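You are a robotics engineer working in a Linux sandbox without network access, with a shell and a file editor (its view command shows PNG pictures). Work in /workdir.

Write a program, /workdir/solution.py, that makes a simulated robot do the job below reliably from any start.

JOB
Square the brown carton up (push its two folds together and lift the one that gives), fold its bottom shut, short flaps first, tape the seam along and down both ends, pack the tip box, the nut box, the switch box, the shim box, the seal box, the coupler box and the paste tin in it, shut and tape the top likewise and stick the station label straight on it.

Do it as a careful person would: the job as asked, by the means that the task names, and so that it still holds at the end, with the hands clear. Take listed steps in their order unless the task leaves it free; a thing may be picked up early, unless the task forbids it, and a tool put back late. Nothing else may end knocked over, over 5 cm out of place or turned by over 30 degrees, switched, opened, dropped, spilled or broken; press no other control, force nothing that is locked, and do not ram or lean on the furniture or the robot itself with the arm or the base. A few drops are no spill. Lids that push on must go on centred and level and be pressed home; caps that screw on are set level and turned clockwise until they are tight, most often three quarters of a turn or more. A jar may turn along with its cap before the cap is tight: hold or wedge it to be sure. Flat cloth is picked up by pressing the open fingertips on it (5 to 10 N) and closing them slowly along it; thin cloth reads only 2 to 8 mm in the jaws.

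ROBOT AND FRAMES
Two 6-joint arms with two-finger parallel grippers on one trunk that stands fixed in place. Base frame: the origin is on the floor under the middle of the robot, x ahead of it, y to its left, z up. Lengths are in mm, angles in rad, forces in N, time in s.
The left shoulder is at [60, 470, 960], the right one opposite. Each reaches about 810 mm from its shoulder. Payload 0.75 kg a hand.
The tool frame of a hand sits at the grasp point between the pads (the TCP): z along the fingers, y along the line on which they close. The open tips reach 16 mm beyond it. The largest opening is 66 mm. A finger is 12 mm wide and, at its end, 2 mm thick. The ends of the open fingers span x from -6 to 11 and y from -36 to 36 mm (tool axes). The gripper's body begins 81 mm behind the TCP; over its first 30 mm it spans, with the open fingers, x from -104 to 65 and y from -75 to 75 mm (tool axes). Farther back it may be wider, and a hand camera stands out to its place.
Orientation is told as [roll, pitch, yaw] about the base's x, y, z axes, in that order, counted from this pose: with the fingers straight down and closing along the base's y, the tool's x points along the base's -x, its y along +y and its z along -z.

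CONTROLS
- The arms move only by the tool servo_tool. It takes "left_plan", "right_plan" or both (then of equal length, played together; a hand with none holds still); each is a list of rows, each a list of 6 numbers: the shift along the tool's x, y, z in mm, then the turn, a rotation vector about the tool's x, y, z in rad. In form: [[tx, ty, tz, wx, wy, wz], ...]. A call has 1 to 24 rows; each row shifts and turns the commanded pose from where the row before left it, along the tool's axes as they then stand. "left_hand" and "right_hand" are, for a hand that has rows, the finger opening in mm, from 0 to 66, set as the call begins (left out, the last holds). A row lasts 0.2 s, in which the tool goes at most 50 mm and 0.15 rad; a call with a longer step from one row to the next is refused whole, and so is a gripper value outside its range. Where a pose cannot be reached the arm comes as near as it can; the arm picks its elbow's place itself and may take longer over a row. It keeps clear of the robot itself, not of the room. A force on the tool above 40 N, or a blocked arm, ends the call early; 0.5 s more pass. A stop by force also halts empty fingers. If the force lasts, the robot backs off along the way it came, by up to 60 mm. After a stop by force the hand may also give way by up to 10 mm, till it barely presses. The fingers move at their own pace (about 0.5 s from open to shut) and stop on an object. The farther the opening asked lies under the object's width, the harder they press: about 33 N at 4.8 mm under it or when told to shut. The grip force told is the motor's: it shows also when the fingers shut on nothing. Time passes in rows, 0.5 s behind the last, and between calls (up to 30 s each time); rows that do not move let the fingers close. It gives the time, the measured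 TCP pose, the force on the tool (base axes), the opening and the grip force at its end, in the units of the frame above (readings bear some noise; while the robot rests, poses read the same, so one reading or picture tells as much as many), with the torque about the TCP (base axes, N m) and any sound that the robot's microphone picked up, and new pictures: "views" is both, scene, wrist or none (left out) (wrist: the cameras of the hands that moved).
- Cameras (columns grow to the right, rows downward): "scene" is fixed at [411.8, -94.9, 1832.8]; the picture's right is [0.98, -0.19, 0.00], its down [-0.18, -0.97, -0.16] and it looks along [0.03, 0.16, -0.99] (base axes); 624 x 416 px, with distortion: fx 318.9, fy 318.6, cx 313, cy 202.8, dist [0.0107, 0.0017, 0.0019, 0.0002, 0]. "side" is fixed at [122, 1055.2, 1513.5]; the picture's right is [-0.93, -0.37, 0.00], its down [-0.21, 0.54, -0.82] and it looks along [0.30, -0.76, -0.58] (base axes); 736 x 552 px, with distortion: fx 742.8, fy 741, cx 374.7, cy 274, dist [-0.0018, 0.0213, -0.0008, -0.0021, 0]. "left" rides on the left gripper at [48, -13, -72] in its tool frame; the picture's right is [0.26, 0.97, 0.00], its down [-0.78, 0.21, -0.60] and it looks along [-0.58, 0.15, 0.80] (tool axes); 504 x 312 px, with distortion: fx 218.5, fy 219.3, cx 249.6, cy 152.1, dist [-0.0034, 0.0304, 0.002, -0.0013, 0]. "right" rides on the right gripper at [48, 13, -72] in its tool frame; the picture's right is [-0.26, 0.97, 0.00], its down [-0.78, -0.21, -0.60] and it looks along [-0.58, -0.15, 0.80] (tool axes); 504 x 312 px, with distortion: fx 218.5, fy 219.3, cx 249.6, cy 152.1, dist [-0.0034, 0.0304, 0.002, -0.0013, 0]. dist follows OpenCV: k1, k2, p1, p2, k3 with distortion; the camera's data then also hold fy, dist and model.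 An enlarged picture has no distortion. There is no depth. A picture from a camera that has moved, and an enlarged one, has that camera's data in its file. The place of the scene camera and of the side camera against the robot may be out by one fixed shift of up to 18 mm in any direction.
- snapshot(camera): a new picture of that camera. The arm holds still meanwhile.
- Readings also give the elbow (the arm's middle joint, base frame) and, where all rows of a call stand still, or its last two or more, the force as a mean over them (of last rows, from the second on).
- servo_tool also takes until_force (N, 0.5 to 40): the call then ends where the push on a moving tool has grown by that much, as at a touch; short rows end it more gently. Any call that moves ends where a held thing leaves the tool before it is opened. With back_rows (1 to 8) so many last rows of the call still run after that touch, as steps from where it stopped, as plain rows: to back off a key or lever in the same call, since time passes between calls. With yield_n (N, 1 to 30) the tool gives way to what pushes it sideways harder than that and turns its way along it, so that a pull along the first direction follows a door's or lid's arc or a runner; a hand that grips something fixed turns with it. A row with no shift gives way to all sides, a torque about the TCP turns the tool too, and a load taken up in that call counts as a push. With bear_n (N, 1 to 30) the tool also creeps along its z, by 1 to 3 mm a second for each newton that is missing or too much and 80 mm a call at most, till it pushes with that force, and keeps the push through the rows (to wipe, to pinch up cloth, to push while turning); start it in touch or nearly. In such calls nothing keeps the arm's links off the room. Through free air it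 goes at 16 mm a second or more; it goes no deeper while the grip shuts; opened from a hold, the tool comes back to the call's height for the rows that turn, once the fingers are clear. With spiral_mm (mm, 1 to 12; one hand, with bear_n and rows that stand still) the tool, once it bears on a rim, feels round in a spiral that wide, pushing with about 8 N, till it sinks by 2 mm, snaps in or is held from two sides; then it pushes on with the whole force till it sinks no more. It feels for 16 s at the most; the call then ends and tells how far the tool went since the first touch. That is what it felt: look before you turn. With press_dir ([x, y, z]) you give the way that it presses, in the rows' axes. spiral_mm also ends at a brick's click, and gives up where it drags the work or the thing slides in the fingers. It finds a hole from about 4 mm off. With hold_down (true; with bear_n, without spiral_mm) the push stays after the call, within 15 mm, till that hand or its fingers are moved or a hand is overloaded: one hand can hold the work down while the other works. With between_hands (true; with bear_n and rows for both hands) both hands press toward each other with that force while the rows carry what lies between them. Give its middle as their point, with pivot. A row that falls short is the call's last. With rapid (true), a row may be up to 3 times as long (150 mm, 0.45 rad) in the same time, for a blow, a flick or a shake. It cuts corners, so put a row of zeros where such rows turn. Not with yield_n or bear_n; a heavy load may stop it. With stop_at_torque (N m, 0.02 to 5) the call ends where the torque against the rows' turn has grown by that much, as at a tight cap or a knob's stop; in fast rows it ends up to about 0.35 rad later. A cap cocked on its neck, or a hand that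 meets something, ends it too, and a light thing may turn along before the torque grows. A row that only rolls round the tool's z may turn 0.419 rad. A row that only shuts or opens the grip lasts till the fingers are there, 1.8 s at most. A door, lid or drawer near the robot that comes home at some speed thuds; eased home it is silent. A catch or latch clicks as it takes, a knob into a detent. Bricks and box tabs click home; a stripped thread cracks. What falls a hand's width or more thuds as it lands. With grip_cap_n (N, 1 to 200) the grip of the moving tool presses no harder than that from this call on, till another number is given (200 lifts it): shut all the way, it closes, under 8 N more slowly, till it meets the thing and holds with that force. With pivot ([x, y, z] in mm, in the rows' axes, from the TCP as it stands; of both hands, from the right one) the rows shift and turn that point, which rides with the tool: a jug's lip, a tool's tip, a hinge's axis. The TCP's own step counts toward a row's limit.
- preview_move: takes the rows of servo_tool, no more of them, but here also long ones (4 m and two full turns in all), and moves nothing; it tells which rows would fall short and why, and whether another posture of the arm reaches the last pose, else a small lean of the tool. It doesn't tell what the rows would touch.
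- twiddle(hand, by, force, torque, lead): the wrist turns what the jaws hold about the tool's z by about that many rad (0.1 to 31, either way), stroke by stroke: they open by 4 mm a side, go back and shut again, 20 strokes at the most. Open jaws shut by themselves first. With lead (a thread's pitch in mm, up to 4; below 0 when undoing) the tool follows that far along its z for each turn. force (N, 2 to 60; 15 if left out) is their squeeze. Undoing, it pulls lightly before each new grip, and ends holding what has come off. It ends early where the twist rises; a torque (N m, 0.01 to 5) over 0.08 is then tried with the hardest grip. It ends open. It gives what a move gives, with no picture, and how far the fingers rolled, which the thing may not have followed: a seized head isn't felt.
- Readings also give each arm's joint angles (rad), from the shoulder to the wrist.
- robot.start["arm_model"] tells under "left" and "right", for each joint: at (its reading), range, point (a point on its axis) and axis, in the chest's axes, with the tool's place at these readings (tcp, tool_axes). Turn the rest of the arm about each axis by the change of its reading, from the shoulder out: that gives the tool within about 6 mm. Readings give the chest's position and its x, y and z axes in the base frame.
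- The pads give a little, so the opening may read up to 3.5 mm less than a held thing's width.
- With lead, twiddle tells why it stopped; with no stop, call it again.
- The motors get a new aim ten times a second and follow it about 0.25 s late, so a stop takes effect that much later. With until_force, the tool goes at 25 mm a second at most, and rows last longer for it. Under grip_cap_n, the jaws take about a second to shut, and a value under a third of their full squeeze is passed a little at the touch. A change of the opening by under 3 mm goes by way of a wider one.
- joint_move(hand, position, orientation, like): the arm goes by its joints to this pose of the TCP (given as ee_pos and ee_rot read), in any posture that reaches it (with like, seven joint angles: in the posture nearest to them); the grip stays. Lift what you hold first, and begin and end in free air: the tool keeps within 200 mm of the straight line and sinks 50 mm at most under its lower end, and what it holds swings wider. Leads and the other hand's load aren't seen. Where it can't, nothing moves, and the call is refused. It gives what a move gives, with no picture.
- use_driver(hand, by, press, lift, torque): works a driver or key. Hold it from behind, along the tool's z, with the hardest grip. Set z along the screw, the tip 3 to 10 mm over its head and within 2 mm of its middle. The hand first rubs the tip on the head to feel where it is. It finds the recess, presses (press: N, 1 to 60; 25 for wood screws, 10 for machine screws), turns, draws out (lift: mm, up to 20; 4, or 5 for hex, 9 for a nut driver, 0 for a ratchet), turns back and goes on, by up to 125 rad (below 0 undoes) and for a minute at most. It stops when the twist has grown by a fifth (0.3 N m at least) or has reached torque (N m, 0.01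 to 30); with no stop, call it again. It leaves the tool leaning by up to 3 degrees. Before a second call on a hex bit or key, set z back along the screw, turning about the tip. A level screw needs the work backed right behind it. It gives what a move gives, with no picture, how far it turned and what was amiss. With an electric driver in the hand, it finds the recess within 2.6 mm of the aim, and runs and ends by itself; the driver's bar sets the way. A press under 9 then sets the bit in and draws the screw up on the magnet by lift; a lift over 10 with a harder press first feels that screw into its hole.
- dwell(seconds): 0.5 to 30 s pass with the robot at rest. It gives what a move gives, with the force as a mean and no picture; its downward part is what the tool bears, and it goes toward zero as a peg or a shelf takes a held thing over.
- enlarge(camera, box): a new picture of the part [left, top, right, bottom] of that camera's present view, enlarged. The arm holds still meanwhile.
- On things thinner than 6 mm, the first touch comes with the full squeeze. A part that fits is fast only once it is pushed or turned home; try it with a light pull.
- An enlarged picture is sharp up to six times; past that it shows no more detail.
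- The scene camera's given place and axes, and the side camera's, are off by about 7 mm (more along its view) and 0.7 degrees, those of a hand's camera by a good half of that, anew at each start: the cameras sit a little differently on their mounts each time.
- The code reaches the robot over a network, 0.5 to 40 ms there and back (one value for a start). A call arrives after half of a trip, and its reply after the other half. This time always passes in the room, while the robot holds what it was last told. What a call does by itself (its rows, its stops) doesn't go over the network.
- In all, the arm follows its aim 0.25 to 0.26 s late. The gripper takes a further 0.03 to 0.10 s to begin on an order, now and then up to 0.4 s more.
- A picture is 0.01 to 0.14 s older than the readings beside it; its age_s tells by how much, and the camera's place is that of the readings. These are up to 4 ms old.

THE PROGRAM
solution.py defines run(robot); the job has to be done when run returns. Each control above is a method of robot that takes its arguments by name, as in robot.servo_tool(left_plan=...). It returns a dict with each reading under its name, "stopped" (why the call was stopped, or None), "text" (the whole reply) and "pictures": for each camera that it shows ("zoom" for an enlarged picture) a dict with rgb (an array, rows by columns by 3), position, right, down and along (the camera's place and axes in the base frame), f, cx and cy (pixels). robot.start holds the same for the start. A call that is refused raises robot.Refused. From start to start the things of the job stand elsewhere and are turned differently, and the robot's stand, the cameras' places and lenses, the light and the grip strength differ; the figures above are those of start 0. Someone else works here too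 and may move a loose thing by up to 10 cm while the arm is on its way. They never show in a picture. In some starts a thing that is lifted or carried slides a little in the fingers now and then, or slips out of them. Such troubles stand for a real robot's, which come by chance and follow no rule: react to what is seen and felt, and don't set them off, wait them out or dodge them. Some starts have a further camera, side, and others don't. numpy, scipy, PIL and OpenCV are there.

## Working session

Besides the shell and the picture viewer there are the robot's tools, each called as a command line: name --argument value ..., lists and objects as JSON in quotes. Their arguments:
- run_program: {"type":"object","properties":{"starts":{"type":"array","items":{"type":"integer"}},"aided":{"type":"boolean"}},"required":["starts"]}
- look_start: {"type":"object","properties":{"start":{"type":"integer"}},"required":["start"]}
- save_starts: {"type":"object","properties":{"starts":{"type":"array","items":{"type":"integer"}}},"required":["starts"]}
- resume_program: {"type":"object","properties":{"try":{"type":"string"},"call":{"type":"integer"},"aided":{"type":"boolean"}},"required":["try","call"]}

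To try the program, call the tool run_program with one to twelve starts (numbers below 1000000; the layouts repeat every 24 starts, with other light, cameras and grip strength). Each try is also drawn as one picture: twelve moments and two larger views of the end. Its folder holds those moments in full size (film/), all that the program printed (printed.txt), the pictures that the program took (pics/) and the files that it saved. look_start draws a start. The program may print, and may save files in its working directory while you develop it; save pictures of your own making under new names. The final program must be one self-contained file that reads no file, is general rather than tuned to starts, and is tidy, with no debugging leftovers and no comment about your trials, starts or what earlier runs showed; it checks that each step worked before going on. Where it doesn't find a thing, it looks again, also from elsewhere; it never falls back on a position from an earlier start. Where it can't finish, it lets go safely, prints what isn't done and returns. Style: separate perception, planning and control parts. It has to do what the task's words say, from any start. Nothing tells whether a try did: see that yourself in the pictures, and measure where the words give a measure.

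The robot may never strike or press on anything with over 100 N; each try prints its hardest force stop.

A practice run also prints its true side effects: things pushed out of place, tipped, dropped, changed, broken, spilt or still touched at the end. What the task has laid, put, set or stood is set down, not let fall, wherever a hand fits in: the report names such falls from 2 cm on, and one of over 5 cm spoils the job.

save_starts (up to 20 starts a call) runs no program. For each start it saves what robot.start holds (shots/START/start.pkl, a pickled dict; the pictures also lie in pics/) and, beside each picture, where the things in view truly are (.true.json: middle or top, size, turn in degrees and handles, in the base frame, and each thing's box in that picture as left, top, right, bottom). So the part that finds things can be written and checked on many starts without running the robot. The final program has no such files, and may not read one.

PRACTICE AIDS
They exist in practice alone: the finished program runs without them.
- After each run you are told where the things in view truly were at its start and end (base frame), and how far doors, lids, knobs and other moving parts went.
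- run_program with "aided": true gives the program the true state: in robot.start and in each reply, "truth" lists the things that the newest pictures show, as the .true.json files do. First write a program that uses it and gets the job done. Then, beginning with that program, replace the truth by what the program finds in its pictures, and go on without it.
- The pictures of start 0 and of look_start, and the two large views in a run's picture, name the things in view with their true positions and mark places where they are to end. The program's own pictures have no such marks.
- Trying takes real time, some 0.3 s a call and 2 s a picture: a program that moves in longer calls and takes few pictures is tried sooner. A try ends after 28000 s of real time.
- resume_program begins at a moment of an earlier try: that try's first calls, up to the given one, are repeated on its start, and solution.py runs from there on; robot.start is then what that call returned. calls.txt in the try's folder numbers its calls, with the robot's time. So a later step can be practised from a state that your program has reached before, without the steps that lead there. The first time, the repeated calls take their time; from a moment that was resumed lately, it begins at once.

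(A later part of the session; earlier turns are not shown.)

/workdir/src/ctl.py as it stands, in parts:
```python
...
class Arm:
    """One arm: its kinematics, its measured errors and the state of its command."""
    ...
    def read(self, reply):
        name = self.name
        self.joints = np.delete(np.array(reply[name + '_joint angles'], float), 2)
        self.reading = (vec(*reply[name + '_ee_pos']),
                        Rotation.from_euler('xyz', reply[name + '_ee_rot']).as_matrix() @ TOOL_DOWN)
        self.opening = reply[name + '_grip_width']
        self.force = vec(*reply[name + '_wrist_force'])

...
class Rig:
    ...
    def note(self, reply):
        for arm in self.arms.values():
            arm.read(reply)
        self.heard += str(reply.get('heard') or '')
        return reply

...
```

```bash
cd /workdir && cat src/job.py dev/main.py mk
```

```text
# ---------------------------------------------------------------------------
# The job
# ---------------------------------------------------------------------------

PARKED = vec(-0.3, -0.5, 2.0, 0, 1.2, 0)
NO_PUSH = np.zeros(3)
ALONG_FOLD = dict(along=(0, -18, 18, -36, 36))


class Job:
    """The steps of the job, and what they know of the things."""

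    def __init__(self, robot):
        self.rig = Rig(robot)
        self.left, self.right = self.rig.left, self.rig.right
        self.eyes = Eyes(self.rig)
        self.planner = Planner(self.rig.arms.values())
        self.carton, self.gun, self.label = Carton(), Gun(), Label()
        self.goods = [Good(*entry) for entry in GOODS]
        self.edge = None

    def steps(self):
        return [('finding the things', self.survey),
                ('squaring the carton up', self.square),
                ('standing it on its top', self.stand),
                ('folding the short flaps', self.fold_short_flaps),
                ('turning it for the tape gun', lambda: self.carry(*self.bench())),
                ]

    # Moving about and looking

    def travel(self, arm, joints, opening=None):
        if opening not in (None, arm.asked):
            self.rig.grip(arm, opening)
        route = self.planner.route(arm, joints)
        if route is None:
            raise Failed(f'the {arm.name} arm has no free way')
        for stop in route:
            self.rig.swing(arm, stop)

    def park(self, *arms):
        for arm in arms:
            if np.abs(arm.joints - PARKED).max() > 0.1:
                self.travel(arm, PARKED)

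    def plan(self, arm, grasp, stages, options, scenes=None, **how):
        plan = self.planner.choose(arm, grasp, stages, options, scenes or self.planner.obstacles(), **how)
        if plan.score < -0.6:
            raise Failed(f'the {arm.name} hand has no room to work')
        return plan

    def approach(self, arm, opening, grasp, stages, options, scenes=None, **how):
        """Plans a grasp, takes the arm to its first stage and gives the chosen way."""
        plan = self.plan(arm, grasp, stages, options, scenes, opening=opening, **how)
        self.travel(arm, plan.track[0], opening)
        return plan.way

    def around(self, carton=None, pose=None):
        """The obstacles with the carton in another state or pose, or without it."""
        return self.planner.obstacles([self.carton], carton.blocks(pose) if carton else ())

    def find(self, thing, span=110, **how):
        """Finds a thing with the scene camera or, with the arms out of the way, from several sides."""
        how['taken'] = [good for good in self.goods if thing in self.goods and good is not thing
                        and good in self.planner.things]
        if self.eyes.locate(thing, span=span, **how):
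            return
        self.park(self.left, self.right)
        if self.eyes.locate(thing, span=span + 120, **how):
            return
        arm = self.left if thing.state[1] > 0 else self.right
        for joints in viewpoints(arm, thing.middle + EZ * 50):
            if self.planner.route(arm, joints):
                self.travel(arm, joints)
                if self.eyes.locate(thing, (arm.name,), span + 60, **how):
                    return
        raise Failed(f'the {thing.name} is not to be seen')

    def look(self, *cameras, flaps=(3, 3, 3, 3)):
        """Measures the open carton without moving the arms. Tells whether it was seen."""
        return self.eyes.locate(self.carton, ('scene', *cameras), spreads=(4, 0.5, 1, *flaps))

    # The steps

    def survey(self):
        self.rig.move(raised(self.left, 1100), raised(self.right, 1100))
        self.park(self.left, self.right)
        overview = self.eyes.picture('scene', vec(450, 0, TABLE), 560)
        overview.camera.grey = table_grey([overview])
        things = [self.carton, self.gun, self.label, *self.goods]
        self.planner.things = []
        for thing in things:
            self.find(thing, 130 if thing is self.carton else 220)
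            self.planner.things.append(thing)
        board = Board()
        if self.eyes.locate(board, span=160):
            self.planner.things.append(board)
        pictures = [self.eyes.picture('scene', self.carton.middle, self.carton.VIEW)]
        believed = overview.camera.pose()
        for arm in (self.left, self.right):
            for joints in viewpoints(arm, self.carton.middle):
                self.travel(arm, joints)
                pictures.append(self.eyes.picture(arm.name))
            self.park(arm)
        if not self.eyes.calibrate(self.carton, pictures):
            raise Failed('the cameras do not agree on the carton')
        correction = compose(overview.camera.pose(), inverse(believed))
        for thing in self.planner.things[1:]:
            thing.state[:2] = compose(correction, thing.pose)[0][:2]
        for thing in things[1:]:
            self.find(thing)
        self.edge = table_edge(overview)

    def fold_plans(self, carton):
        """The plans of both hands for opening the flat carton."""
        return (self.planner.choose(self.left, functools.partial(stop_fold, carton),
                                    [(0, 80, 25), (0, 1, 25), (30, 1, 30)], ALONG_FOLD, self.around(), opening=0),
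                self.planner.choose(self.right, functools.partial(fork_fold, carton),
                                    [(0, -10, 110), (0, -10, -3), (15, 0), *((a, -25) for a in range(45, 136, 30))],
                                    ALONG_FOLD, self.around(), opening=62))

    def make_room(self):
        """Slides the flat carton a little where the fingers would not fit in beside its folds."""
        carton, others = self.carton, Blocks([b for thing in self.planner.things[1:] for b in thing.blocks()])
        slides = itertools.product(range(-24, 25, 12), range(-25, 76, 25), (0, -6, 6))
        for sideways, ahead, yaw in sorted(slides, key=lambda slide: np.linalg.norm(np.multiply(slide, (1, 1, 5)))):
            goal = carton.moved(*(carton.pose[0] + carton.pose[1] @ vec(sideways, 0, ahead))[:2], carton.state[2] + yaw)
            outline = goal.pose[0] + rectangle(206, 137, 0, 30, 1)[0] @ turn(EZ, goal.state[2]).T
            if others.distance(outline).min() > 8 and min(plan.score for plan in self.fold_plans(goal)) > 0.45:
                break
        else:
            raise Failed('there is no room round the flat carton')
        if sideways or ahead or yaw:
            press = self.approach(self.right, 66, press_flat, [(carton, 50), (carton, 0), (goal, 0), (goal, 50)],
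                                  dict(side=(0, -45), lean=(10, 20, 30)))
            self.find(carton)
            self.rig.go(self.right, press(carton, 0), speed=80)
            self.rig.go(self.right, [press(carton, -2), press(goal, -2)], push=-6 * EZ, speed=60)
            self.rig.go(self.right, [press(goal, 0), press(goal, 90)], push=NO_PUSH)
            carton.state[:] = goal.state
            self.find(carton)

    def square(self):
        """Pushes the folds together, lifts the right one and bends the carton well past square, so that it stays."""
        rig, left, right, carton = self.rig, self.left, self.right, self.carton
        for _ in range(3):
            plans = self.fold_plans(carton)
            if min(plan.score for plan in plans) > 0.2:
                break
            self.make_room()
        self.travel(left, plans[0].track[0], 0)
        self.travel(right, plans[1].track[0], 62)
        stop, fork = (plan.way for plan in plans)
        self.find(carton)
        rig.move([stop(0, 80, 25), stop(0, 20, 25)], [fork(0, -10, 110), fork(0, -10, 60)])
        rig.move(stop(0, 1, 25), fork(0, -10, -7), speed=60)
        up = 1.5 + right.give[2]
        rig.go(right, fork(0, -10, up), speed=40)
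        up -= right.give[2]
        rig.go(right, [fork(0, -8, up), fork(0, 2, up)], speed=40)
        line = unit((stop(0, 0, 25)[0] - fork(0, 0)[0]) * (1, 1, 0))
        rig.move(left.target, right.target, speed=40, push=dict(left=-18 * line, right=18 * line))
        rig.go(right, fork(10, 3), speed=50)
        rig.move([left.target] * 2, [fork(20, 3), fork(30, 3)], speed=60, push=dict(left=-9 * line, right=9 * line))
        rise = ((40, 0, 25), (50, 8, 25), (60, 16, 26), (70, 24, 28), (82, 30, 30))     # angle, slide, lean
        rig.move([stop(slide, 3, lean) for _, slide, lean in rise], [fork(a, 3 - slide) for a, slide, _ in rise],
                 speed=60, push=dict(left=-5 * line, right=5 * line - 2 * EZ))
        rig.go(right, right.target, push=3.5 * line - 8 * EZ)
        rig.go(left, [stop(15, 18, 30), stop(-10, 70, 30), stop(-110, 160, 25)], push=NO_PUSH)
        rig.go(right, [fork(a, -27) for a in range(93, 136, 7)], push=line - 5 * EZ, speed=70)
        rig.pause(10)
        rig.go(right, [fork(a, -27) for a in range(135, 89, -9)], push=-5 * EZ, speed=70)
        rig.go(right, [right.target, drawn_back(right.target, 80)], push=NO_PUSH, speed=60)
        carton.state[:2] += line[:2] * 42
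        carton.state[carton.SKEW] = 84
        if not self.look('left') or carton.state[carton.SKEW] < 70:
            raise Failed('the carton did not stay open')

    def carry(self, x, y, yaw, roll=0, force=5.0):
        """Takes the carton between both hands to another place: sliding it, or rolling it about its length."""
        rig, carton = self.rig, self.carton
        if roll:
            slants = (0, 15, -15, 30, -30, 42, -42)
            grasp, opening, options = hold_wall, 56, dict(spin=(90, -90, 135, -135, 45, -45), first=slants, last=slants)
        else:
            leans = (0, 20, -20, 40, -40)
            grasp, opening, options = touch_wall, 0, dict(spin=(0, 180), out=(45, 60, 35), first=leans, last=leans)
        stages = carriage(carton, x, y, yaw, roll)
        stages = [(*stages[0], 25, 20), *stages, (*stages[-1], 25, 20)]
        scenes = [self.around(carton, stage[0]) for stage in stages]
        holds = [self.approach(arm, opening, functools.partial(grasp, side), stages, options, scenes)
                 for arm, side in ((self.left, HEAD), (self.right, TAIL))]
        self.look()
        stages = carriage(carton, x, y, yaw, roll)

        def move(*stages, squeeze=0.0, **how):
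            ways = [[hold(*stage) for stage in stages] for hold in holds]
            inward = unit(ways[1][len(stages) // 2][0] - ways[0][len(stages) // 2][0]) * squeeze
            rig.move(*ways, push=dict(left=inward, right=-inward), **how)

        move((*stages[0], 14))
        move(stages[0], speed=50)
        move(stages[0], squeeze=force)
        for first in (1, 5):
            move(*stages[first:first + 4], squeeze=force, speed=130)
        move(stages[-1], speed=50)
        move((*stages[-1], 12), (*stages[-1], 25, 20), speed=80)
        carton.state[carton.SKEW] = 90
        carton.rest_at(x, y, yaw, round((carton.state[carton.ROLL] + roll) / 90) * 90)
        if not self.look():
            raise Failed('the carton does not stand as it was set down')

    def middle(self):
        """The place and yaw at which each arm has one end of the carton before it."""
        return max(400, self.edge + 100), 35, 92

    def bench(self):
        """The place and yaw at which the tape gun can run along the carton."""
        x = max(410, self.edge + 115)
        return x, 380 - x, 145

    def stand(self):
        self.carry(*self.middle(), 90)

    def fold_short_flaps(self, limit=135):
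        """Folds both short flaps at once, so that the carton stays put, and past level, so that they stay down."""
        rig, carton = self.rig, self.carton
        angles = np.linspace(0, limit, 8)
        stages = [(0, 20), *zip(angles)]
        scenes = [self.around(carton.folded(carton.flaps[FAR], a, carton.flaps[NEAR], a)) for a, *_ in stages]
        options = dict(spin=(0, 180), out=(26, 33), near=(0, 10))
        right = self.plan(self.right, functools.partial(push_short, carton, TAIL), stages, options, scenes, opening=0)
        left = self.plan(self.left, functools.partial(push_short, carton, HEAD), stages, options, scenes, opening=0,
                         partner=swept(self.right, right.track, 0))
        self.travel(self.left, left.track[0], 0)
        self.travel(self.right, right.track[0], 0)
        self.look()

        def move(*stages, **how):
            rig.move(*([plan.way(*stage) for stage in stages] for plan in (left, right)), **how)

        move((0, 20), *zip(angles[:4]), speed=90)
        move(*zip(angles[4:]), speed=70, push=dict(left=-3 * EZ, right=-3 * EZ))
        rig.pause(15)
        move(*zip(angles[:2:-1]), (angles[2], 10), push=dict(left=NO_PUSH, right=NO_PUSH))
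        carton.flaps[[HEAD, TAIL]] = 75
        self.look(*HANDS, flaps=(3, 10, 3, 10))


def run(robot):
    job = Job(robot)
    for name, step in job.steps():
        step()
# ---- dev harness
import io,base64,zlib,time,traceback
class _P(pickle.Pickler):
    def persistent_id(s,o):
        if isinstance(o,Spy): return 'spy'
        if isinstance(o,(type,type(unit))) and globals().get(o.__name__) is o and not o.__module__.startswith(('scipy','numpy','collections')): return o.__name__
        if isinstance(o,np.ndarray) and o.size>100000: return o.shape
def dump(job):
    b=io.BytesIO(); _P(b).dump(job); return b.getvalue()
def undump(b,spy):
    u=pickle.Unpickler(io.BytesIO(b)); u.persistent_load=lambda k: spy if k=='spy' else np.zeros(k) if isinstance(k,tuple) else globals()[k]; return u.load()
def true_state(thing,truth,T):
    if isinstance(thing,Carton):
        k=true_carton(truth)
        if not k: return None
        c,R,a,ang,_=k; names='flbr'; e='t'
        if R[:,2]@thing.pose[1][:,2]<0: R=R*V(1,-1,-1); a=180-a; names='blfr'; e='b'
        return V(*c[:2],thing.state[2]+wrap(azimuth(R[:,0])-thing.state[2]),a,np.degrees(np.arctan2(R[2,1],R[2,2])),thing.state[5]+c[2]-thing.pose[0][2],*[ang.get(n+e,np.nan) for n in names])
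    t=T.get(thing.name) or T.get('red '+thing.name)
    if not t: return None
    if isinstance(thing,Gun): return V(*(V(*t['centre'])-turn(EZ,t['yaw'])@V(-142.2,50.3,0))[:2],t['yaw'])
    return V(*t['centre'][:2],thing.state[2]+wrap(t['yaw']-thing.state[2],90)*(thing.name!='paste tin'))
def why(arm,p,grasp,stages,options,scenes,partner=None,opening=None,here=False):
    T=p.track; S=np.minimum(T-arm.LOW,arm.HIGH-T); D=np.abs(np.diff(T,axis=0)); pl=np.array([arm.pose_at(q)[0] for q in T]); R=[]
    for i,(st,B) in enumerate(zip(stages,scenes if isinstance(scenes,list) else itertools.repeat(scenes))):
        P=p.way(*st); q=arm.nearest(P,T[np.linalg.norm(pl-P[0],axis=1).argmin()]); c,r=arm_spheres(arm,q,opening); d=(B.distance(c)-r)[FINGERTIPS:-4]; k=Planner.clearance(arm,q,B,partner,opening,True)
        R.append((round(k),i,f'sph{d.argmin()+FINGERTIPS}@{c[d.argmin()+FINGERTIPS].round()}' if d.min()<=k else 'self' if Planner.clearance(arm,q,B,None,opening,True)<=k else 'other'))
    return f'slack {S.min():.2f} q{S.argmin()%6+1}@{S.argmin()//6}/{len(T)} step {D.max():.2f} room {min(R)}'
def run(robot):
    spy=Spy(robot); DRY='DRY' in globals(); out=open('dev.txt','w'); t00=time.time()
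    def log(*a):
        print(f'[{spy.n+BASE[0]} {spy.t:.0f}s]',*a,file=out,flush=True)
        if DRY: print(*a)
    globals()['log']=spy.say=log; BASE=[0]; first=0
    _adj=adjust; last={}
    def adj(*a): last['q']=_adj(*a); last['a']=a; return last['q']
    globals()['adjust']=adj; _loc=Eyes.locate
    def loc(s,thing,*a,**k):
        if DRY: return robot.locate(thing)
        before=copy.deepcopy(thing); ok=_loc(s,thing,*a,**k); tr=true_state(thing,spy.truth,spy.T); L=last['a']
        log('see',thing.name,ok,'%.2f %d'%last['q'],thing.state,'ERR',None if tr is None else thing.state-tr)
        open(f'see{spy.n+BASE[0]:03d}.pkl','wb').write(dump((before,a,k,tr,[(p.camera,p.joints,p.spheres,p.call) for p in L[1]]))); return ok
    Eyes.locate=loc; _pic=Eyes.picture
    def pic(s,*a): p=_pic(s,*a); p.call=spy.n; return p
    Eyes.picture=pic; _ch=Planner.choose
    def ch(s,arm,*a,**k):
        t=time.process_time(); p=_ch(s,arm,*a,**k); log('plan',arm.name,'%.2f'%p.score,p.way and (p.way.func.__name__,p.way.keywords,p.track[0]),'%.1fs'%(time.process_time()-t),p.way and why(arm,p,*a,**k)); return p
    Planner.choose=ch; _go=Rig.move
    def mv(s,left=None,right=None,*a,**k):
        try: _go(s,left,right,*a,**k)
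        finally:
            if not DRY: log('  mv',*[f'{A.name[0]} {A.tip.round()} give {A.give.round()} F {A.force.round()} g{A.opening:.0f}' for A,p in((s.left,left),(s.right,right)) if p is not None],'C',np.round(true_state(job.carton,spy.truth,spy.T) if true_carton(spy.truth) else 0))
    Rig.move=mv
    if STATES:
        f=spy.snapshot(camera='scene')['pictures']['scene']['position']; key=min(STATES,key=lambda k:np.abs(V(*k)-f).sum())
        first,BASE[0],b=STATES[key]; job=undump(zlib.decompress(base64.b64decode(b)),spy); job.rig.note(spy.start)
    else: job=Job(spy)
    if DRY: robot.attach(job,globals())
    try:
        for i,(name,step) in list(enumerate(job.steps()))[first:LAST]:
            if 'experiment' in globals() and STATES: experiment(job,spy); break
            log('STEP',i,name); job.attempt(step) if hasattr(job,'attempt') and RETRY else step()
            if not DRY:
                spy.dwell(seconds=0.5); pickle.dump((tuple(map(float,job.eyes.cameras['scene'].mount[0])),i+1,spy.n+BASE[0],dump(job)),open(f'state{i+1}.pkl','wb'))
                if i==0: [log('cal',a.name,np.degrees(a.zero),a.base,job.eyes.cameras[a.name].error*V(1,1,1,57,57,57),job.edge) for a in (job.left,job.right)]
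        print('OK t=%.0f real=%.0f'%(spy.t,time.time()-t00))
    except Exception as e:
        log(traceback.format_exc()); print('FAIL',i,name,repr(e)[:150],'line',[f'{f.name}:{f.lineno}' for f in traceback.extract_tb(e.__traceback__)][1:4],'call',spy.n+BASE[0])
    if not DRY:
        for cam in ('side','scene'):
            try: spy.zoom(job.carton.pose[0],260,cam)
            except Exception: pass
        spy.save()
#!/usr/bin/env python3
# mk [last=N] [retry] [eN.py] [runs/X:step ...] | mk final
import sys,pickle,base64,zlib
src=''.join(open(f'src/{f}.py').read() for f in('geo','ctl','things','see','plan','job'))
if 'final' not in sys.argv:
    S={};last=None;ex=''
    for a in sys.argv[1:]:
        if a.startswith('last='): last=int(a[5:])
        elif a.endswith('.py'): ex=open('dev/'+a).read()
        elif ':' in a:
            r,k=a.split(':'); key,i,n,b=pickle.load(open(f'{r}/state{k}.pkl','rb')); S[key]=(i,n,base64.b64encode(zlib.compress(b)).decode()); print(r,'call',n)
    src+=''.join(open(f'dev/{f}.py').read() for f in('dbg','truth','main'))+ex+f'\nSTATES={S!r}\nLAST={last}\nRETRY={"retry" in sys.argv}\n'
open('solution.py','w').write(src)
```

resume_program --try "044_start13" --call 78 --aided true

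```text
start 13: the program ran to its end; ended at 83 s after 5 calls; force stops 0; side effects: none; picture: runs/045_start13/film.png
truly, at the start (base frame, mm): brown carton middle [413.0, 105.0, 742.0], turned -90.0 degrees; tip box middle [298.0, 305.0, 756.0], turned -87.0 degrees; brown carton inside top [368.0, 105.0, 828.0], turned -90.0 degrees; nut box middle [298.0, 410.0, 758.0], turned -94.0 degrees; switch box middle [378.0, 305.0, 754.0], turned -92.0 degrees; shim box middle [378.0, 410.0, 751.0], turned -85.0 degrees; seal box middle [458.0, 305.0, 755.0], turned -88.0 degrees; coupler box middle [458.0, 410.0, 755.0], turned -93.0 degrees; paste tin middle [538.0, 330.0, 757.0], turned -90.0 degrees; station label middle [403.0, -445.0, 815.0], turned -90.0 degrees; brown carton back bottom flap middle [319.0, -65.0, 752.0], turned to 0.0 degrees (shut 90.0, open 0.0); brown carton front bottom flap middle [319.0, 105.0, 742.0], turned to 0.0 degrees (shut 90.0, open 0.0); brown carton left bottom flap middle [323.0, 140.0, 749.0], turned to 0.0 degrees (shut 90.0, open 0.0); brown carton back wall middle [413.0, -65.0, 752.0], turned to 178.0 degrees (shut 90.0, open 0.0); brown carton left wall middle [413.0, 140.0, 749.0], turned to 2.0 degrees (shut 90.0, open 0.0); brown carton back top flap middle [507.0, -65.0, 752.0], turned to 0.0 degrees (shut 90.0, open 0.0)
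truly, at the end (base frame, mm): brown carton middle [413.0, 105.0, 742.0], turned -90.0 degrees; tip box middle [298.0, 305.0, 756.0], turned -87.0 degrees; brown carton inside top [368.0, 105.0, 828.0], turned -90.0 degrees; nut box middle [298.0, 410.0, 758.0], turned -94.0 degrees; switch box middle [378.0, 305.0, 754.0], turned -92.0 degrees; shim box middle [378.0, 410.0, 751.0], turned -85.0 degrees; seal box middle [458.0, 305.0, 755.0], turned -88.0 degrees; coupler box middle [458.0, 410.0, 755.0], turned -93.0 degrees; paste tin middle [538.0, 330.0, 757.0], turned -90.0 degrees; station label middle [403.0, -445.0, 815.0], turned -90.0 degrees; label feeder middle [429.0, -445.0, 777.0], turned -90.0 degrees; red tape gun middle [431.0, -288.0, 769.0], turned 5.0 degrees
truly, parts that move: brown carton back bottom flap turns from 90 (shut) to 0 (open) degrees: 0 at the start, 0 to 0 on the way, 0 at the end; brown carton front bottom flap turns from 90 (shut) to 0 (open) degrees: 0 at the start, 0 to 0 on the way, 0 at the end; brown carton left bottom flap turns from 90 (shut) to 0 (open) degrees: 0 at the start, 0 to 0 on the way, 0 at the end; brown carton back wall turns from 90 (shut) to 0 (open) degrees: 178 at the start, 178 to 178 on the way, 178 at the end; brown carton left wall turns from 90 (shut) to 0 (open) degrees: 2 at the start, 2 to 2 on the way, 2 at the end; brown carton back top flap turns from 90 (shut) to 0 (open) degrees: 0 at the start, 0 to 0 on the way, 0 at the end; brown carton left top flap turns from 90 (shut) to 0 (open) degrees: 0 at the start, 0 to 0 on the way, 0 at the end; brown carton front top flap turns from 90 (shut) to 0 (open) degrees: 0 at the start, 0 to 0 on the way, 0 at the end
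FAIL 1 squaring the carton up AttributeError("'Arm' object has no attribute 'asked'") line ['square:1197', 'travel:1079'] call 79
```

```bash
cd /workdir && python3 - <<'E'
s=open('dev/main.py').read()
s=s.replace("job.rig.note(spy.start)\n","job.rig.note(spy.start)\n        for A in (job.left,job.right): A.__dict__={**Arm(A.name).__dict__,**A.__dict__}\n        if 'upgrade' in globals(): upgrade(job)\n")
open('dev/main.py','w').write(s)
E
./mk runs/044_start13:1; cat src/see.py; cat dev/dbg.py dev/truth.py
```

```text
runs/044_start13 call 78
# ---------------------------------------------------------------------------
# Perception
# ---------------------------------------------------------------------------

# Hues against the table's grey: red minus blue, and green minus the mean of both, over their sum.
HUES = {'brown': (0.18, 0.0), 'orange': (0.33, -0.04), 'yellow': (0.3, 0.08), 'red': (0.33, -0.15),
        'blue': (-0.25, -0.04), 'green': (-0.01, 0.16), 'pale': (0.045, 0.0)}


class Camera:
    """A camera's place on its mount, and what is measured of its errors."""

    def __init__(self, name, data, arm=None):
        self.name, self.arm, self.data = name, arm, data
        axes = Rotation.from_matrix(np.column_stack([data['right'], data['down'], data['along']])).as_matrix()
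        self.mount = vec(*data['position']), axes
        if arm:
            self.mount = compose(inverse(arm.pose), self.mount)
        self.error = np.zeros(6)    # shift (mm) and turn (rad) in its own axes
        self.grey = None            # how it sees the table

    def pose(self, joints=None):
        pose = compose(self.mount, (self.error[:3], rot_exp(self.error[3:])))
        return compose(self.arm.pose_at(self.arm.joints if joints is None else joints), pose) if self.arm else pose


class Picture:
    """A picture, with where it was taken from and where the arms were."""

    def __init__(self, camera, data, arms=()):
        self.camera, self.rgb = camera, np.asarray(data['rgb'], np.float32)
        self.joints = camera.arm and camera.arm.joints
        self.focal, self.centre = vec(data['f'], data.get('fy', data['f'])), vec(data['cx'], data['cy'])
        self.distortion = data.get('dist', np.zeros(5))
        self.spheres = [arm_spheres(arm, arm.joints) for arm in arms]
        self.layers = {}

    @property
    def eye(self):
        return self.camera.pose(self.joints)[0]

    def project(self, points):
        place, axes = self.camera.pose(self.joints)
        local = (points - place) @ axes
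        x, y = np.moveaxis(local[..., :2] / np.maximum(local[..., 2:], 1), -1, 0).clip(-2, 2)
        k1, k2, p1, p2, _ = self.distortion
        r2 = x * x + y * y
        gain = 1 + k1 * r2 + k2 * r2 * r2 + 2 * p1 * y + 2 * p2 * x
        return np.stack([x * gain + p2 * r2, y * gain + p1 * r2], -1) * self.focal + self.centre

    def hidden(self, points, margin=4.0):
        """Which of the points an arm hides."""
        eye = self.eye
        rays, result = points - eye, np.zeros(len(points), bool)
        for centres, radii in self.spheres:
            depth = unit(rays) @ (centres - eye).T
            off = ((centres - eye) ** 2).sum(1) - depth ** 2
            result |= ((off < (radii + margin) ** 2) & (depth > 25 + radii)
                       & (depth < np.linalg.norm(rays, axis=1)[:, None] + radii)).any(1)
        return result

    def layer(self, colour):
        """How much of that colour each pixel has; it drops by about 1 across a clear edge."""
        if colour not in self.layers:
            red, green, blue = np.moveaxis(cv2.GaussianBlur(self.rgb, (0, 0), 0.7) / self.camera.grey, -1, 0)
            if colour == 'white':
                layer = np.log(np.minimum(np.minimum(red, green), blue) + 0.1) / 0.35
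            elif colour == 'dark':
                layer = -np.log(np.maximum(np.maximum(red, green), blue) + 0.1) / 0.35
            else:
                hue = (red - blue + 1j * (green - (red + blue) / 2)) / (red + green + blue + 0.15)
                hue /= complex(*HUES[colour])
                layer = (np.minimum(hue.real, 2.3 - hue.real).clip(0, 1)
                         - 2.5 * np.maximum(np.abs(hue.imag) - 0.015 / np.hypot(*HUES[colour]), 0)).clip(0, 1)
            self.layers[colour] = layer.astype(np.float32)
        return self.layers[colour]

    def sample(self, image, pixels):
        return map_coordinates(image, [pixels[..., 1], pixels[..., 0]], order=1, cval=np.nan)

    def colours(self, points):
        """The colours at those of the points that are in sight."""
        pixels = self.project(points[~self.hidden(points)])
        colours = np.stack([self.sample(self.rgb[..., k], pixels) for k in range(3)], -1)
        return colours[~np.isnan(colours[:, 0])]


def level_grid(centre, half_x, half_y, step):
    x, y = np.meshgrid(*(np.arange(-half, half + step / 2, step) for half in (half_x, half_y)), indexing='ij')
    return centre + np.stack([x, y, 0 * x], -1)


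def table_grey(pictures):
    """The colour of the table in these pictures."""
    colours = np.vstack([picture.colours(level_grid(vec(500, 0, TABLE), 170, 540, 15).reshape(-1, 3))
                         for picture in pictures])
    return np.median(colours[(np.ptp(colours, axis=1) < 0.25 * colours.mean(1)) & (colours.mean(1) > 60)], axis=0)


Edges = namedtuple('Edges', 'parts points pixels across tried')


def find_edges(picture, blocks, marks, reach):
    """Looks across each mark, so many pixels to both sides, for the place where its colour ends."""
    places = blocks.world(marks.parts, marks.points)
    pixels = picture.project(places)
    along = picture.project(places + np.cross(unit(places - picture.eye), marks.normals)) - pixels
    across = unit(along[:, ::-1] * (1, -1) + 1e-9)
    width = int(2 * max(2.5, reach / 4))
    offsets = np.arange(-2 * reach - width, 2 * reach + width + 1) / 2
    profile = picture.sample(picture.layer(marks.colour), pixels[:, None] + across[:, None] * offsets[:, None])
    kernel = np.sign(np.arange(width, -width - 1, -1)) / width
    drops = np.nan_to_num(np.lib.stride_tricks.sliding_window_view(profile, len(kernel), axis=1) @ kernel, nan=-1)
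    offsets = offsets[width:-width]
    best = (drops - 0.15 * np.abs(offsets) / reach).argmax(1)
    peak = drops[np.arange(len(best)), best]
    weights = np.maximum(drops - 0.7 * peak[:, None], 0) * (np.abs(offsets - offsets[best, None]) <= width / 3)
    shift = (weights * offsets).sum(1) / (weights.sum(1) + 1e-9) - 0.25
    tried = ~picture.hidden(places) & (drops[:, len(offsets) // 2] != -1)
    found = tried & (peak > 0.3)
    return Edges(marks.parts[found], marks.points[found], (pixels + across * shift[:, None])[found], across[found],
                 tried.sum())


def adjust(thing, pictures, unknowns, reaches):
    """Fits the unknowns, pairs of an array and its spreads, so that the thing's marks meet the pictures' edges.

    Gives the share of the marks in sight that then lie on an edge, and their number.
    """
    starts = [values.copy() for values, _ in unknowns]
    free = [np.flatnonzero(spreads) for _, spreads in unknowns]

    def misses(steps):
        for (values, spreads), start, index, part in zip(unknowns, starts, free,
                                                         np.split(steps, np.cumsum([len(i) for i in free]))):
            values[index] = start[index] + part * np.asarray(spreads)[index]
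        blocks = Blocks(thing.blocks())
        return np.concatenate([((picture.project(blocks.world(e.parts, e.points)) - e.pixels) * e.across).sum(1)
                               for picture, e in edges])

    steps = np.zeros(sum(map(len, free)))
    for reach in reaches:
        edges = [(picture, find_edges(picture, Blocks(thing.blocks()), marks, reach))
                 for picture in pictures for marks in thing.marks(picture.eye)]
        miss, scale = misses(steps), max(1.0, reach / 4)
        slopes = np.array([misses(steps + probe) - miss for probe in np.eye(len(steps)) * 0.01]).T / 0.01
        change = np.zeros(len(steps))
        for soft in (3, 2, 1, 1, 1, 1):
            weights = 1 / (scale ** 2 + ((miss + slopes @ change) / soft) ** 2)
            change = -np.linalg.solve(slopes.T * weights @ slopes + np.eye(len(steps)),
                                      slopes.T @ (weights * miss) + steps)
        steps += change
        miss = misses(steps)
    met = (np.abs(miss) < 2).sum()
    return met / max(1, sum(e.tried for _, e in edges)), met


def search(thing, picture, span, taken=()):
    """Moves a thing, by up to span along x and y, and turns it to where its marks fit the picture best."""
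    eye, start, yaws, step, layouts = picture.eye, thing.state.copy(), thing.YAWS, thing.GRID, []
    for yaw in yaws:
        thing.state[2] = start[2] + yaw
        blocks = Blocks(thing.blocks())
        layouts.append([(marks.colour, blocks.world(*marks[:2]) + marks.normals * step * vec(-1.2, 1.2)[:, None, None])
                        for marks in thing.marks(eye)])
    centre = vec(*start[:2], layouts[0][0][1][..., 2].mean())
    layouts = [[(colour, np.rint((eye + (p - eye) * (centre[2] - eye[2]) / (p - eye)[..., 2:] - centre)[..., :2]
                                 / step).astype(int)) for colour, p in layout] for layout in layouts]
    pad, half = max(np.abs(cells).max() for layout in layouts for _, cells in layout), span // step
    pixels = picture.project(level_grid(centre, (half + pad) * step, (half + pad) * step, step))
    views = {colour: picture.sample(picture.layer(colour), pixels) for colour, _ in layouts[0]}
    scores = np.zeros((len(yaws), 2 * half + 1, 2 * half + 1), np.float32)
    for score, layout in zip(scores, layouts):
        pairs = [(colour, pair + pad) for colour, cells in layout for pair in cells.swapaxes(0, 1)]
        pairs = pairs[::len(pairs) // 80 + 1]
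        for colour, pair in pairs:
            inner, outer = (views[colour][i:i + score.shape[0], j:j + score.shape[1]] for i, j in pair)
            score += np.nan_to_num(inner - outer).clip(-0.3, 1) / len(pairs)
    places = level_grid(centre, half * step, half * step, step)[..., :2]
    scores -= 0.05 * (np.linalg.norm(places - start[:2], axis=2) / span + np.abs(yaws)[:, None, None] / yaws.max())
    for other in taken:
        scores[:, np.linalg.norm(places - other.state[:2], axis=2) < 35] = -1
    turned, i, j = np.unravel_index(scores.argmax(), scores.shape)
    thing.state[:3] = *places[i, j], start[2] + yaws[turned]


def table_edge(picture):
    """The x of the table's near edge."""
    grid = level_grid(vec(300, 0, TABLE), 130, 480, 2)[:, ::6]
    light = picture.sample(picture.layer('white'), picture.project(grid)).clip(-1.2, 0)
    return grid[2 + np.nan_to_num(light[4:] - light[:-4]).mean(1).argmax(), 0, 0]


class Eyes:
    """Takes pictures and finds the things in them."""

    def __init__(self, rig):
        self.rig = rig
        self.cameras = {name: Camera(name, rig.robot.start['pictures'][name], rig.arms.get(name))
                        for name in ('scene', *HANDS)}

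    def picture(self, name, centre=None, radius=None):
        """A new picture: enlarged round a place, where that is given and in view."""
        camera, robot = self.cameras[name], self.rig.robot
        if centre is not None:
            whole = Picture(camera, camera.data)
            size = whole.focal * radius / max((centre - whole.eye) @ camera.pose()[1][:, 2], 1)
            box = (whole.project(centre) + [-size, size]).clip(0, whole.rgb.shape[1::-1]).astype(int)
            if np.ptp(box, axis=0).min() > 30:
                data = robot.enlarge(camera=name, box=box.ravel().tolist())['pictures']['zoom']
                return Picture(camera, data, self.rig.arms.values())
        return Picture(camera, robot.snapshot(camera=name)['pictures'][name], self.rig.arms.values())

    def locate(self, thing, cameras=('scene',), span=110, spreads=(), taken=()):
        """Looks for a thing round where it is thought to be, and updates its state if it is seen.

        spreads tells how uncertain its state is beyond x, y and yaw.
        """
        before = thing.state.copy()
        pictures = [self.picture(name, thing.middle, thing.VIEW + span - 110) for name in cameras]
        search(thing, pictures[0], span, taken)
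        if np.linalg.norm(thing.state[:2] - before[:2]) > 50:
            pictures[0] = self.picture(cameras[0], thing.middle, thing.VIEW)
        reaches = (20, 12, 6, 4, 3) if isinstance(thing, Carton) else (5, 4, 3)
        share, count = adjust(thing, pictures, [(thing.state, (6, 6, 4, *spreads))], reaches)
        if share > 0.6 and count >= 15:
            return True
        thing.state[:] = before
        return False

    def calibrate(self, carton, pictures):
        """Measures the errors of the arms and the cameras from many pictures of the flat carton."""
        unknowns = [(carton.state, (20, 20, 3)), (self.cameras['scene'].error, (6, 6, 10, 0.01, 0.01, 0.01))]
        for name, arm in self.rig.arms.items():
            camera = self.cameras[name]
            camera.grey = table_grey([picture for picture in pictures if picture.camera is camera])
            unknowns += [(arm.zero, np.radians([1.5, 0.8, 0.8, 3, 1.5, 3])), (arm.base, (3, 3, 3)),
                         (camera.error, (3, 3, 7, 0.007, 0.007, 0.007))]
        return adjust(carton, pictures, unknowns, (40, 30, 20, 12, 6, 3, 3))[0] > 0.7


import pickle
from scipy.optimize import least_squares
np.set_printoptions(precision=1,suppress=True,linewidth=200)
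V=vec; Rot=Rotation; rot=turn; tip=tip_at
class Spy:
    "wraps the robot: keeps truth and a log"
    def __init__(s,robot):
        s.r=robot; s.Refused=robot.Refused; s.log=[]; s.T={}; s.truth=[]; s.cams={}; s.n=0; s.t=0; s.say=print
        s.start=robot.start if 't' in robot.start else s.dwell(seconds=0.5)
        s.take(s.start)
    def take(s,res):
        s.t=res.get('t',s.t)
        if res.get('truth'): s.truth=res['truth']
        for t in res.get('truth',[]): s.T[t['name'].replace('brown carton ','')]=t
        s.log.append({k:v for k,v in res.items() if k!='pictures'})
        x=[l for l in res['text'].split('\n') if l and not l.startswith(('left_','right_','chest','t:','left joints','right joints','stops so'))]
        if x and 't' in res and len(s.log)>1: s.say('  !!',str(x)[:300])
        return res
    def __getattr__(s,k):
        if k.startswith('_'): raise AttributeError(k)
        def f(**a): s.n+=1; return s.take(getattr(s.r,k)(**a))
        return f
    def save(s): pickle.dump(s.log,open('log.pkl','wb'))
    def zoom(s,c,rad,cam='side'):
        if cam not in s.cams: s.cams[cam]=s.r.start.get('pictures',{}).get(cam) or s.snapshot(camera=cam)['pictures'][cam]
        p=s.cams[cam]
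        d=np.array(c)-p['position']; z=d@p['along']; u=p['f']*(d@p['right'])/z+p['cx']; v=p['f']*(d@p['down'])/z+p['cy']; r=p['f']*rad/z
        H,W=p['rgb'].shape[:2]
        return s.enlarge(camera=cam,box=[int(max(0,u-r*W/H)),int(max(0,v-r)),int(min(W,u+r*W/H)),int(min(H,v+r))])
    def carton(s,show=True):
        c,R,a,ang,res=true_carton(s.truth)
        if show: print('     C',c,'u az %.1f el %.1f'%(azimuth(R[:,0]),np.degrees(np.arcsin(R[2,0]))),'w',(R[:,2]*100).round(),'a',a,' '.join(f'{k}={v:.0f}' for k,v in sorted(ang.items())))
        return c,R,(90 if "DRY" in globals() else a),ang
def show(rig,*hs):
    for h in hs:
        a=rig.arms[{'l':'left','r':'right'}[h]]; print(f'#{rig.robot.n}',h,'tip',a.tip,'give',a.give,'F',a.force,'g',a.opening)
def jump(rig,arm,pose,then=(),branch=None):
    best=[]
    for k,q in enumerate(arm.postures(pose)):
        Q=arm.trace(q,list(then))
        if Q is not None and branch in(None,k) and arm.slack(Q)>0: best.append((min(0.2,arm.slack(Q))-0.005*np.abs(q-arm.joints).sum(),q))
    rig.swing(arm,max(best,key=lambda b:b[0])[1])
def begin(robot):
    s=Spy(robot); r=Rig(s)
    for a in (r.left,r.right): r.swing(a,a.joints)
    return s,r,r.left,r.right
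def look(s):
    s.snapshot(camera='scene'); return s.carton()
def given(s,c,R,a):
    return (V(*c),np.array(R,float).T,a,{}) if 'DRY' in globals() else look(s)
def upright(c,R,a):
    "frames of the four walls of a standing carton: name -> (hinge middle of the upper flap, outward normal)"
    return {n[0]:(c+R@(m+o*1.75)+EZ*(50.5 if n in('front','back') else 47),R@o) for n,(m,d,o) in wall_frames(a).items()}
def onflap(F,f,rho,off=0):
    h,o=F; return h+(EZ*cosd(f)-o*sind(f))*rho+(o*cosd(f)+EZ*sind(f))*(1.75+off)
def high(arm,pose,z=1090):
    w=pose[0]-pose[1][:,2]*200+EZ*(z-pose[0][2])-arm.shoulder; d=np.hypot(*w[:2]); m=min(d,np.sqrt(560**2-w[2]**2))
    return shifted(pose,V(*(w[:2]*(m/d-1)),z-pose[0][2]))
def via(r,arm,poses,z=1090,opening=None):
    r.go(arm,high(arm,arm.target,z)); h=high(arm,poses[0],z); jump(r,arm,h,poses); r.go(arm,poses[0],opening)
def hold(C,a,k,pitch,off=0,w=-10):
    n=V(k*sind(a),k*cosd(a),0); t=V(0,0,k); z=-n; R=np.column_stack([np.cross(t,z),t,z])
    if R[1,0]>0: R=R@turn(EZ,180)
    return compose(C,tip(V(k*120,0,w)+n*(3.5+off+5.5*sind(abs(pitch))),R@turn(EY,pitch)))
def gunpose(s):
    t=s.T.get('red tape gun',dict(centre=[431,-288,769],yaw=5)); R=turn(EZ,t['yaw']); return V(*t['centre'])-R@V(-142.2,50.3,0),R
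GRIP=tip(V(-180,32,-3),aim(0,37,180))
def gunat(c,u,x,z,tilt):
    "roller centre x along the seam from the middle, z above the top face"
    X=-EZ*cosd(tilt)-u*sind(tilt); Z=np.cross(EZ,u); return c+u*x+EZ*(52.25+z),np.column_stack([X,np.cross(Z,X),Z])
def true_gun(t,hand):
    "true gun pose from its truth entry and the hand's pose"
    G=compose(hand,inverse(GRIP))
    if not t or 'DRY' in globals(): return G
    d=V(*t['handles'][0])-V(*t['centre'])
    def f(w):
        R=rot_exp(w)@G[1]
        return [*(R@V(-92.8,-18.3,0)-d)/0.4,(np.degrees(np.arccos(R[2,2]))-t['tilt'])/0.3,R[:,0]@heading(t['yaw']+90)*200,*(R[:,1]-G[1][:,1])*40]
    R=rot_exp(least_squares(f,[.001,0,0]).x)@G[1]
    return V(*t['centre'])-R@V(-142.2,50.3,0),R
def gunrep(G,k,K):
    u=K[:,0]*np.sign(-K[:,0]@G[1][:,1]); B=np.column_stack([u,np.cross(EZ,u),EZ]); p=(G[0]-k)@B-V(0,0,52.25); M=B.T@G[1]
    return 'roller %s tilt %.0f cant %.1f skew %.1f'%(p,np.degrees(np.arctan2(-M[0,0],-M[2,0])),np.degrees(M[2,2]),np.degrees(M[0,2]))
def waist(arm):
    q=arm.nearest(arm.command,arm.joints); p=arm.pose[0]+arm.pose[1]@arm.contact-arm.shoulder
    return np.degrees(q[0]-arm.joints[0])/0.8/np.hypot(*p[:2])*1000
from scipy.optimize import least_squares
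SIDES=('front','left','back','right')
def wall_frames(a):
    c,s=85*cosd(a),85*sind(a)
    K=[V(-120+c,-s,0),V(120+c,-s,0),V(120-c,s,0),V(-120-c,s,0)]
    return {n:((K[i]+K[(i+1)%4])/2,unit(K[(i+1)%4]-K[i]),np.cross(unit(K[(i+1)%4]-K[i]),EZ)) for i,n in enumerate(SIDES)}
def true_carton(truth):
    T={t['name'].replace('brown carton ',''):t for t in truth}
    a=[T[n]['now'] if n!='back wall' else 180-T[n]['now'] for n in T if n.endswith('wall')]
    a=a[0] if a else 90
    F=wall_frames(a); A=[];B=[]; ang={}
    for n,t in T.items():
        w=n.split()
        if n=='brown carton': A.append(F['front'][0]+F['front'][2]*1.75); B.append(t['centre'])
        elif n=='inside': A.append(F['front'][0]+V(0,85,-45)); B.append(t['top'])
        elif n.endswith('wall'): A.append(F[w[0]][0]+F[w[0]][2]*1.75); B.append(t['centre'])
        elif n.endswith('flap'):
            m,d,o=F[w[0]]; sg=1 if w[1]=='top' else -1
            p=m+o*1.75+EZ*sg*(50.5 if w[0] in('front','back') else 47)
            A+=[p,p+43*(EZ*sg*cosd(t['now'])-o*sind(t['now']))]; B+=[t['pivot'],t['centre']]; ang[w[0][0]+w[1][0]]=t['now']
    if len(A)<3: return None
    A=np.array(A);B=np.array(B,float)
    R,res=Rot.align_vectors(B-B.mean(0),A-A.mean(0)); R=R.as_matrix()
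    return B.mean(0)-R@A.mean(0),R,a,ang,res/np.sqrt(len(A))
def carton(r,show=True):
    c,R,a,ang,res=true_carton(r.log[-1]['truth'])
    if show: print('     C',c,'u az %.1f el %.1f'%(np.degrees(np.arctan2(R[1,0],R[0,0])),np.degrees(np.arcsin(R[2,0]))),'w',(R[:,2]*100).round(),'a',a,' '.join(f'{k}={v:.0f}' for k,v in sorted(ang.items())),'res %.1f'%res)
    return c,R,a,ang
STARTS={318.9: 0, 564.1: 10, 413.1: 2, 502.1: 3, 326.1: 4, 520.6: 5, 453.8: 6, 399.3: 7, 301.1: 9, 410.4: 11, 374.4: 12, 407.0: 13, 374.3: 14, 385.6: 15, 412.4: 16, 376.3: 17, 405.4: 18, 389.0: 19, 457.0: 20, 375.4: 21, 370.6: 22, 393.2: 23}
def which(robot): return STARTS.get(round(float(robot.start['pictures']['scene']['f']),1))
```

resume_program --try "044_start13" --call 78 --aided true

```text
start 13: the program ran to its end; ended at 140 s after 33 calls; force stops 0; side effects: none; picture: runs/046_start13/film.png
truly, at the start (base frame, mm): brown carton middle [413.0, 105.0, 742.0], turned -90.0 degrees; tip box middle [298.0, 305.0, 756.0], turned -87.0 degrees; brown carton inside top [368.0, 105.0, 828.0], turned -90.0 degrees; nut box middle [298.0, 410.0, 758.0], turned -94.0 degrees; switch box middle [378.0, 305.0, 754.0], turned -92.0 degrees; shim box middle [378.0, 410.0, 751.0], turned -85.0 degrees; seal box middle [458.0, 305.0, 755.0], turned -88.0 degrees; coupler box middle [458.0, 410.0, 755.0], turned -93.0 degrees; paste tin middle [538.0, 330.0, 757.0], turned -90.0 degrees; station label middle [403.0, -445.0, 815.0], turned -90.0 degrees; brown carton back bottom flap middle [319.0, -65.0, 752.0], turned to 0.0 degrees (shut 90.0, open 0.0); brown carton front bottom flap middle [319.0, 105.0, 742.0], turned to 0.0 degrees (shut 90.0, open 0.0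); brown carton left bottom flap middle [323.0, 140.0, 749.0], turned to 0.0 degrees (shut 90.0, open 0.0); brown carton back wall middle [413.0, -65.0, 752.0], turned to 178.0 degrees (shut 90.0, open 0.0); brown carton left wall middle [413.0, 140.0, 749.0], turned to 2.0 degrees (shut 90.0, open 0.0); brown carton back top flap middle [507.0, -65.0, 752.0], turned to 0.0 degrees (shut 90.0, open 0.0)
truly, at the end (base frame, mm): brown carton middle [410.0, 67.0, 742.0], turned -90.0 degrees; tip box middle [298.0, 305.0, 756.0], turned -87.0 degrees; nut box middle [298.0, 410.0, 758.0], turned -94.0 degrees; switch box middle [378.0, 305.0, 754.0], turned -92.0 degrees; shim box middle [378.0, 410.0, 751.0], turned -85.0 degrees; seal box middle [458.0, 305.0, 755.0], turned -88.0 degrees; coupler box middle [458.0, 410.0, 755.0], turned -93.0 degrees; paste tin middle [538.0, 330.0, 757.0], turned -90.0 degrees; station label middle [403.0, -445.0, 815.0], turned -90.0 degrees; brown carton left wall middle [410.0, 193.0, 828.0], turned to 92.9 degrees (shut 90.0, open 0.0); brown carton left bottom flap middle [320.0, 193.0, 828.0], turned to -0.0 degrees (shut 90.0, open 0.0); brown carton left top flap middle [500.0, 194.0, 828.0], turned to -0.0 degrees (shut 90.0, open 0.0); brown carton back wall middle [410.0, 76.0, 915.0], turned to 87.1 degrees (shut 90.0, open 0.0); brown carton back bottom flap middle [316.0, 75.0, 915.0], turned to 0.0 degrees (shut 90.0, open 0.0); brown carton back top flap middle [504.0, 76.0, 915.0], turned to 0.0 degrees (shut 90.0, open 0.0); brown carton front bottom flap middle [317.0, 66.0, 742.0], turned to 0.0 degrees (shut 90.0, open 0.0)
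truly, parts that move: brown carton back bottom flap turns from 90 (shut) to 0 (open) degrees: 0 at the start, 0 to 0 on the way, 0 at the end; brown carton front bottom flap turns from 90 (shut) to 0 (open) degrees: 0 at the start, 0 to 0 on the way, 0 at the end; brown carton left bottom flap turns from 90 (shut) to 0 (open) degrees: 0 at the start, 0 to 0 on the way, -0 at the end; brown carton back wall turns from 90 (shut) to 0 (open) degrees: 178 at the start, 45 to 178 on the way, 87.1 at the end; brown carton left wall turns from 90 (shut) to 0 (open) degrees: 2 at the start, 2 to 135 on the way, 92.9 at the end; brown carton back top flap turns from 90 (shut) to 0 (open) degrees: 0 at the start, 0 to 0 on the way, 0 at the end; brown carton left top flap turns from 90 (shut) to 0 (open) degrees: 0 at the start, 0 to 0 on the way, -0 at the end; brown carton front top flap turns from 90 (shut) to 0 (open) degrees: 0 at the start, 0 to 0 on the way, 0 at the end
FAIL 2 standing it on its top Failed('the right arm cannot swing there (it found no way there; nothing moved)') line ['stand:1269', 'carry:1237', 'approach:1101'] call 107
```

```bash
cd /workdir && cat dl; tail -32 runs/046_start13/dev.txt | cut -c1-260; tail -8 runs/046_start13/calls.txt | cut -c1-400
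```

```text
#!/bin/bash
# dl run from to : dev log between two call numbers
awk -F'[][ ]' -v a=${2:-0} -v b=${3:-9999} '/^\[/{n=$2} n>=a&&n<=b' runs/$1/dev.txt | sed 's/  */ /g; s/\. / /g; s/\.\]/]/g; s/\[ /[/g; s/ \]/]/g; s/nan/_/g; s/-0\b/0/g; s/array//' | cut -c1-${4:-210}
  File "solution.py", line 1320, in f
    def f(**a): s.n+=1; return s.take(getattr(s.r,k)(**a))
                                      ~~~~~~~~~~~~~~^^^^^
           ~~~~~~~~~~~~^^
Refused: it found no way there; nothing moved

The above exception was the direct cause of the following exception:

Traceback (most recent call last):
  File "solution.py", line 1479, in run
    log('STEP',i,name); job.attempt(step) if hasattr(job,'attempt') and RETRY else step()
                                                                                   ~~~~^^
  File "solution.py", line 1269, in stand
    self.carry(*self.middle(), 90)
    ~~~~~~~~~~^^^^^^^^^^^^^^^^^^^^
  File "solution.py", line 1237, in carry
    holds = [self.approach(arm, opening, functools.partial(grasp, side), stages, options, scenes)
             ~~~~~~~~~~~~~^^^^^^^^^^^^^^^^^^^^^^^^^^^^^^^^^^^^^^^^^^^^^^^^^^^^^^^^^^^^^^^^^^^^^^^
  File "solution.py", line 1101, in approach
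    self.travel(arm, plan.track[0], opening)
    ~~~~~~~~~~~^^^^^^^^^^^^^^^^^^^^^^^^^^^^^
  File "solution.py", line 1085, in travel
    self.rig.swing(arm, stop)
    ~~~~~~~~~~~~~~^^^^^^^^^^^
  File "solution.py", line 272, in swing
    raise Failed(f'the {arm.name} arm cannot swing there ({refusal})') from refusal
<run_path>.Failed: the right arm cannot swing there (it found no way there; nothing moved)

103 134.6 s joint_move
104 136.6 s joint_move
105 138.0 s servo_tool
106 139.7 s joint_move
107 139.8 s snapshot
108 139.8 s enlarge
109 139.8 s snapshot
110 139.9 s enlarge
```

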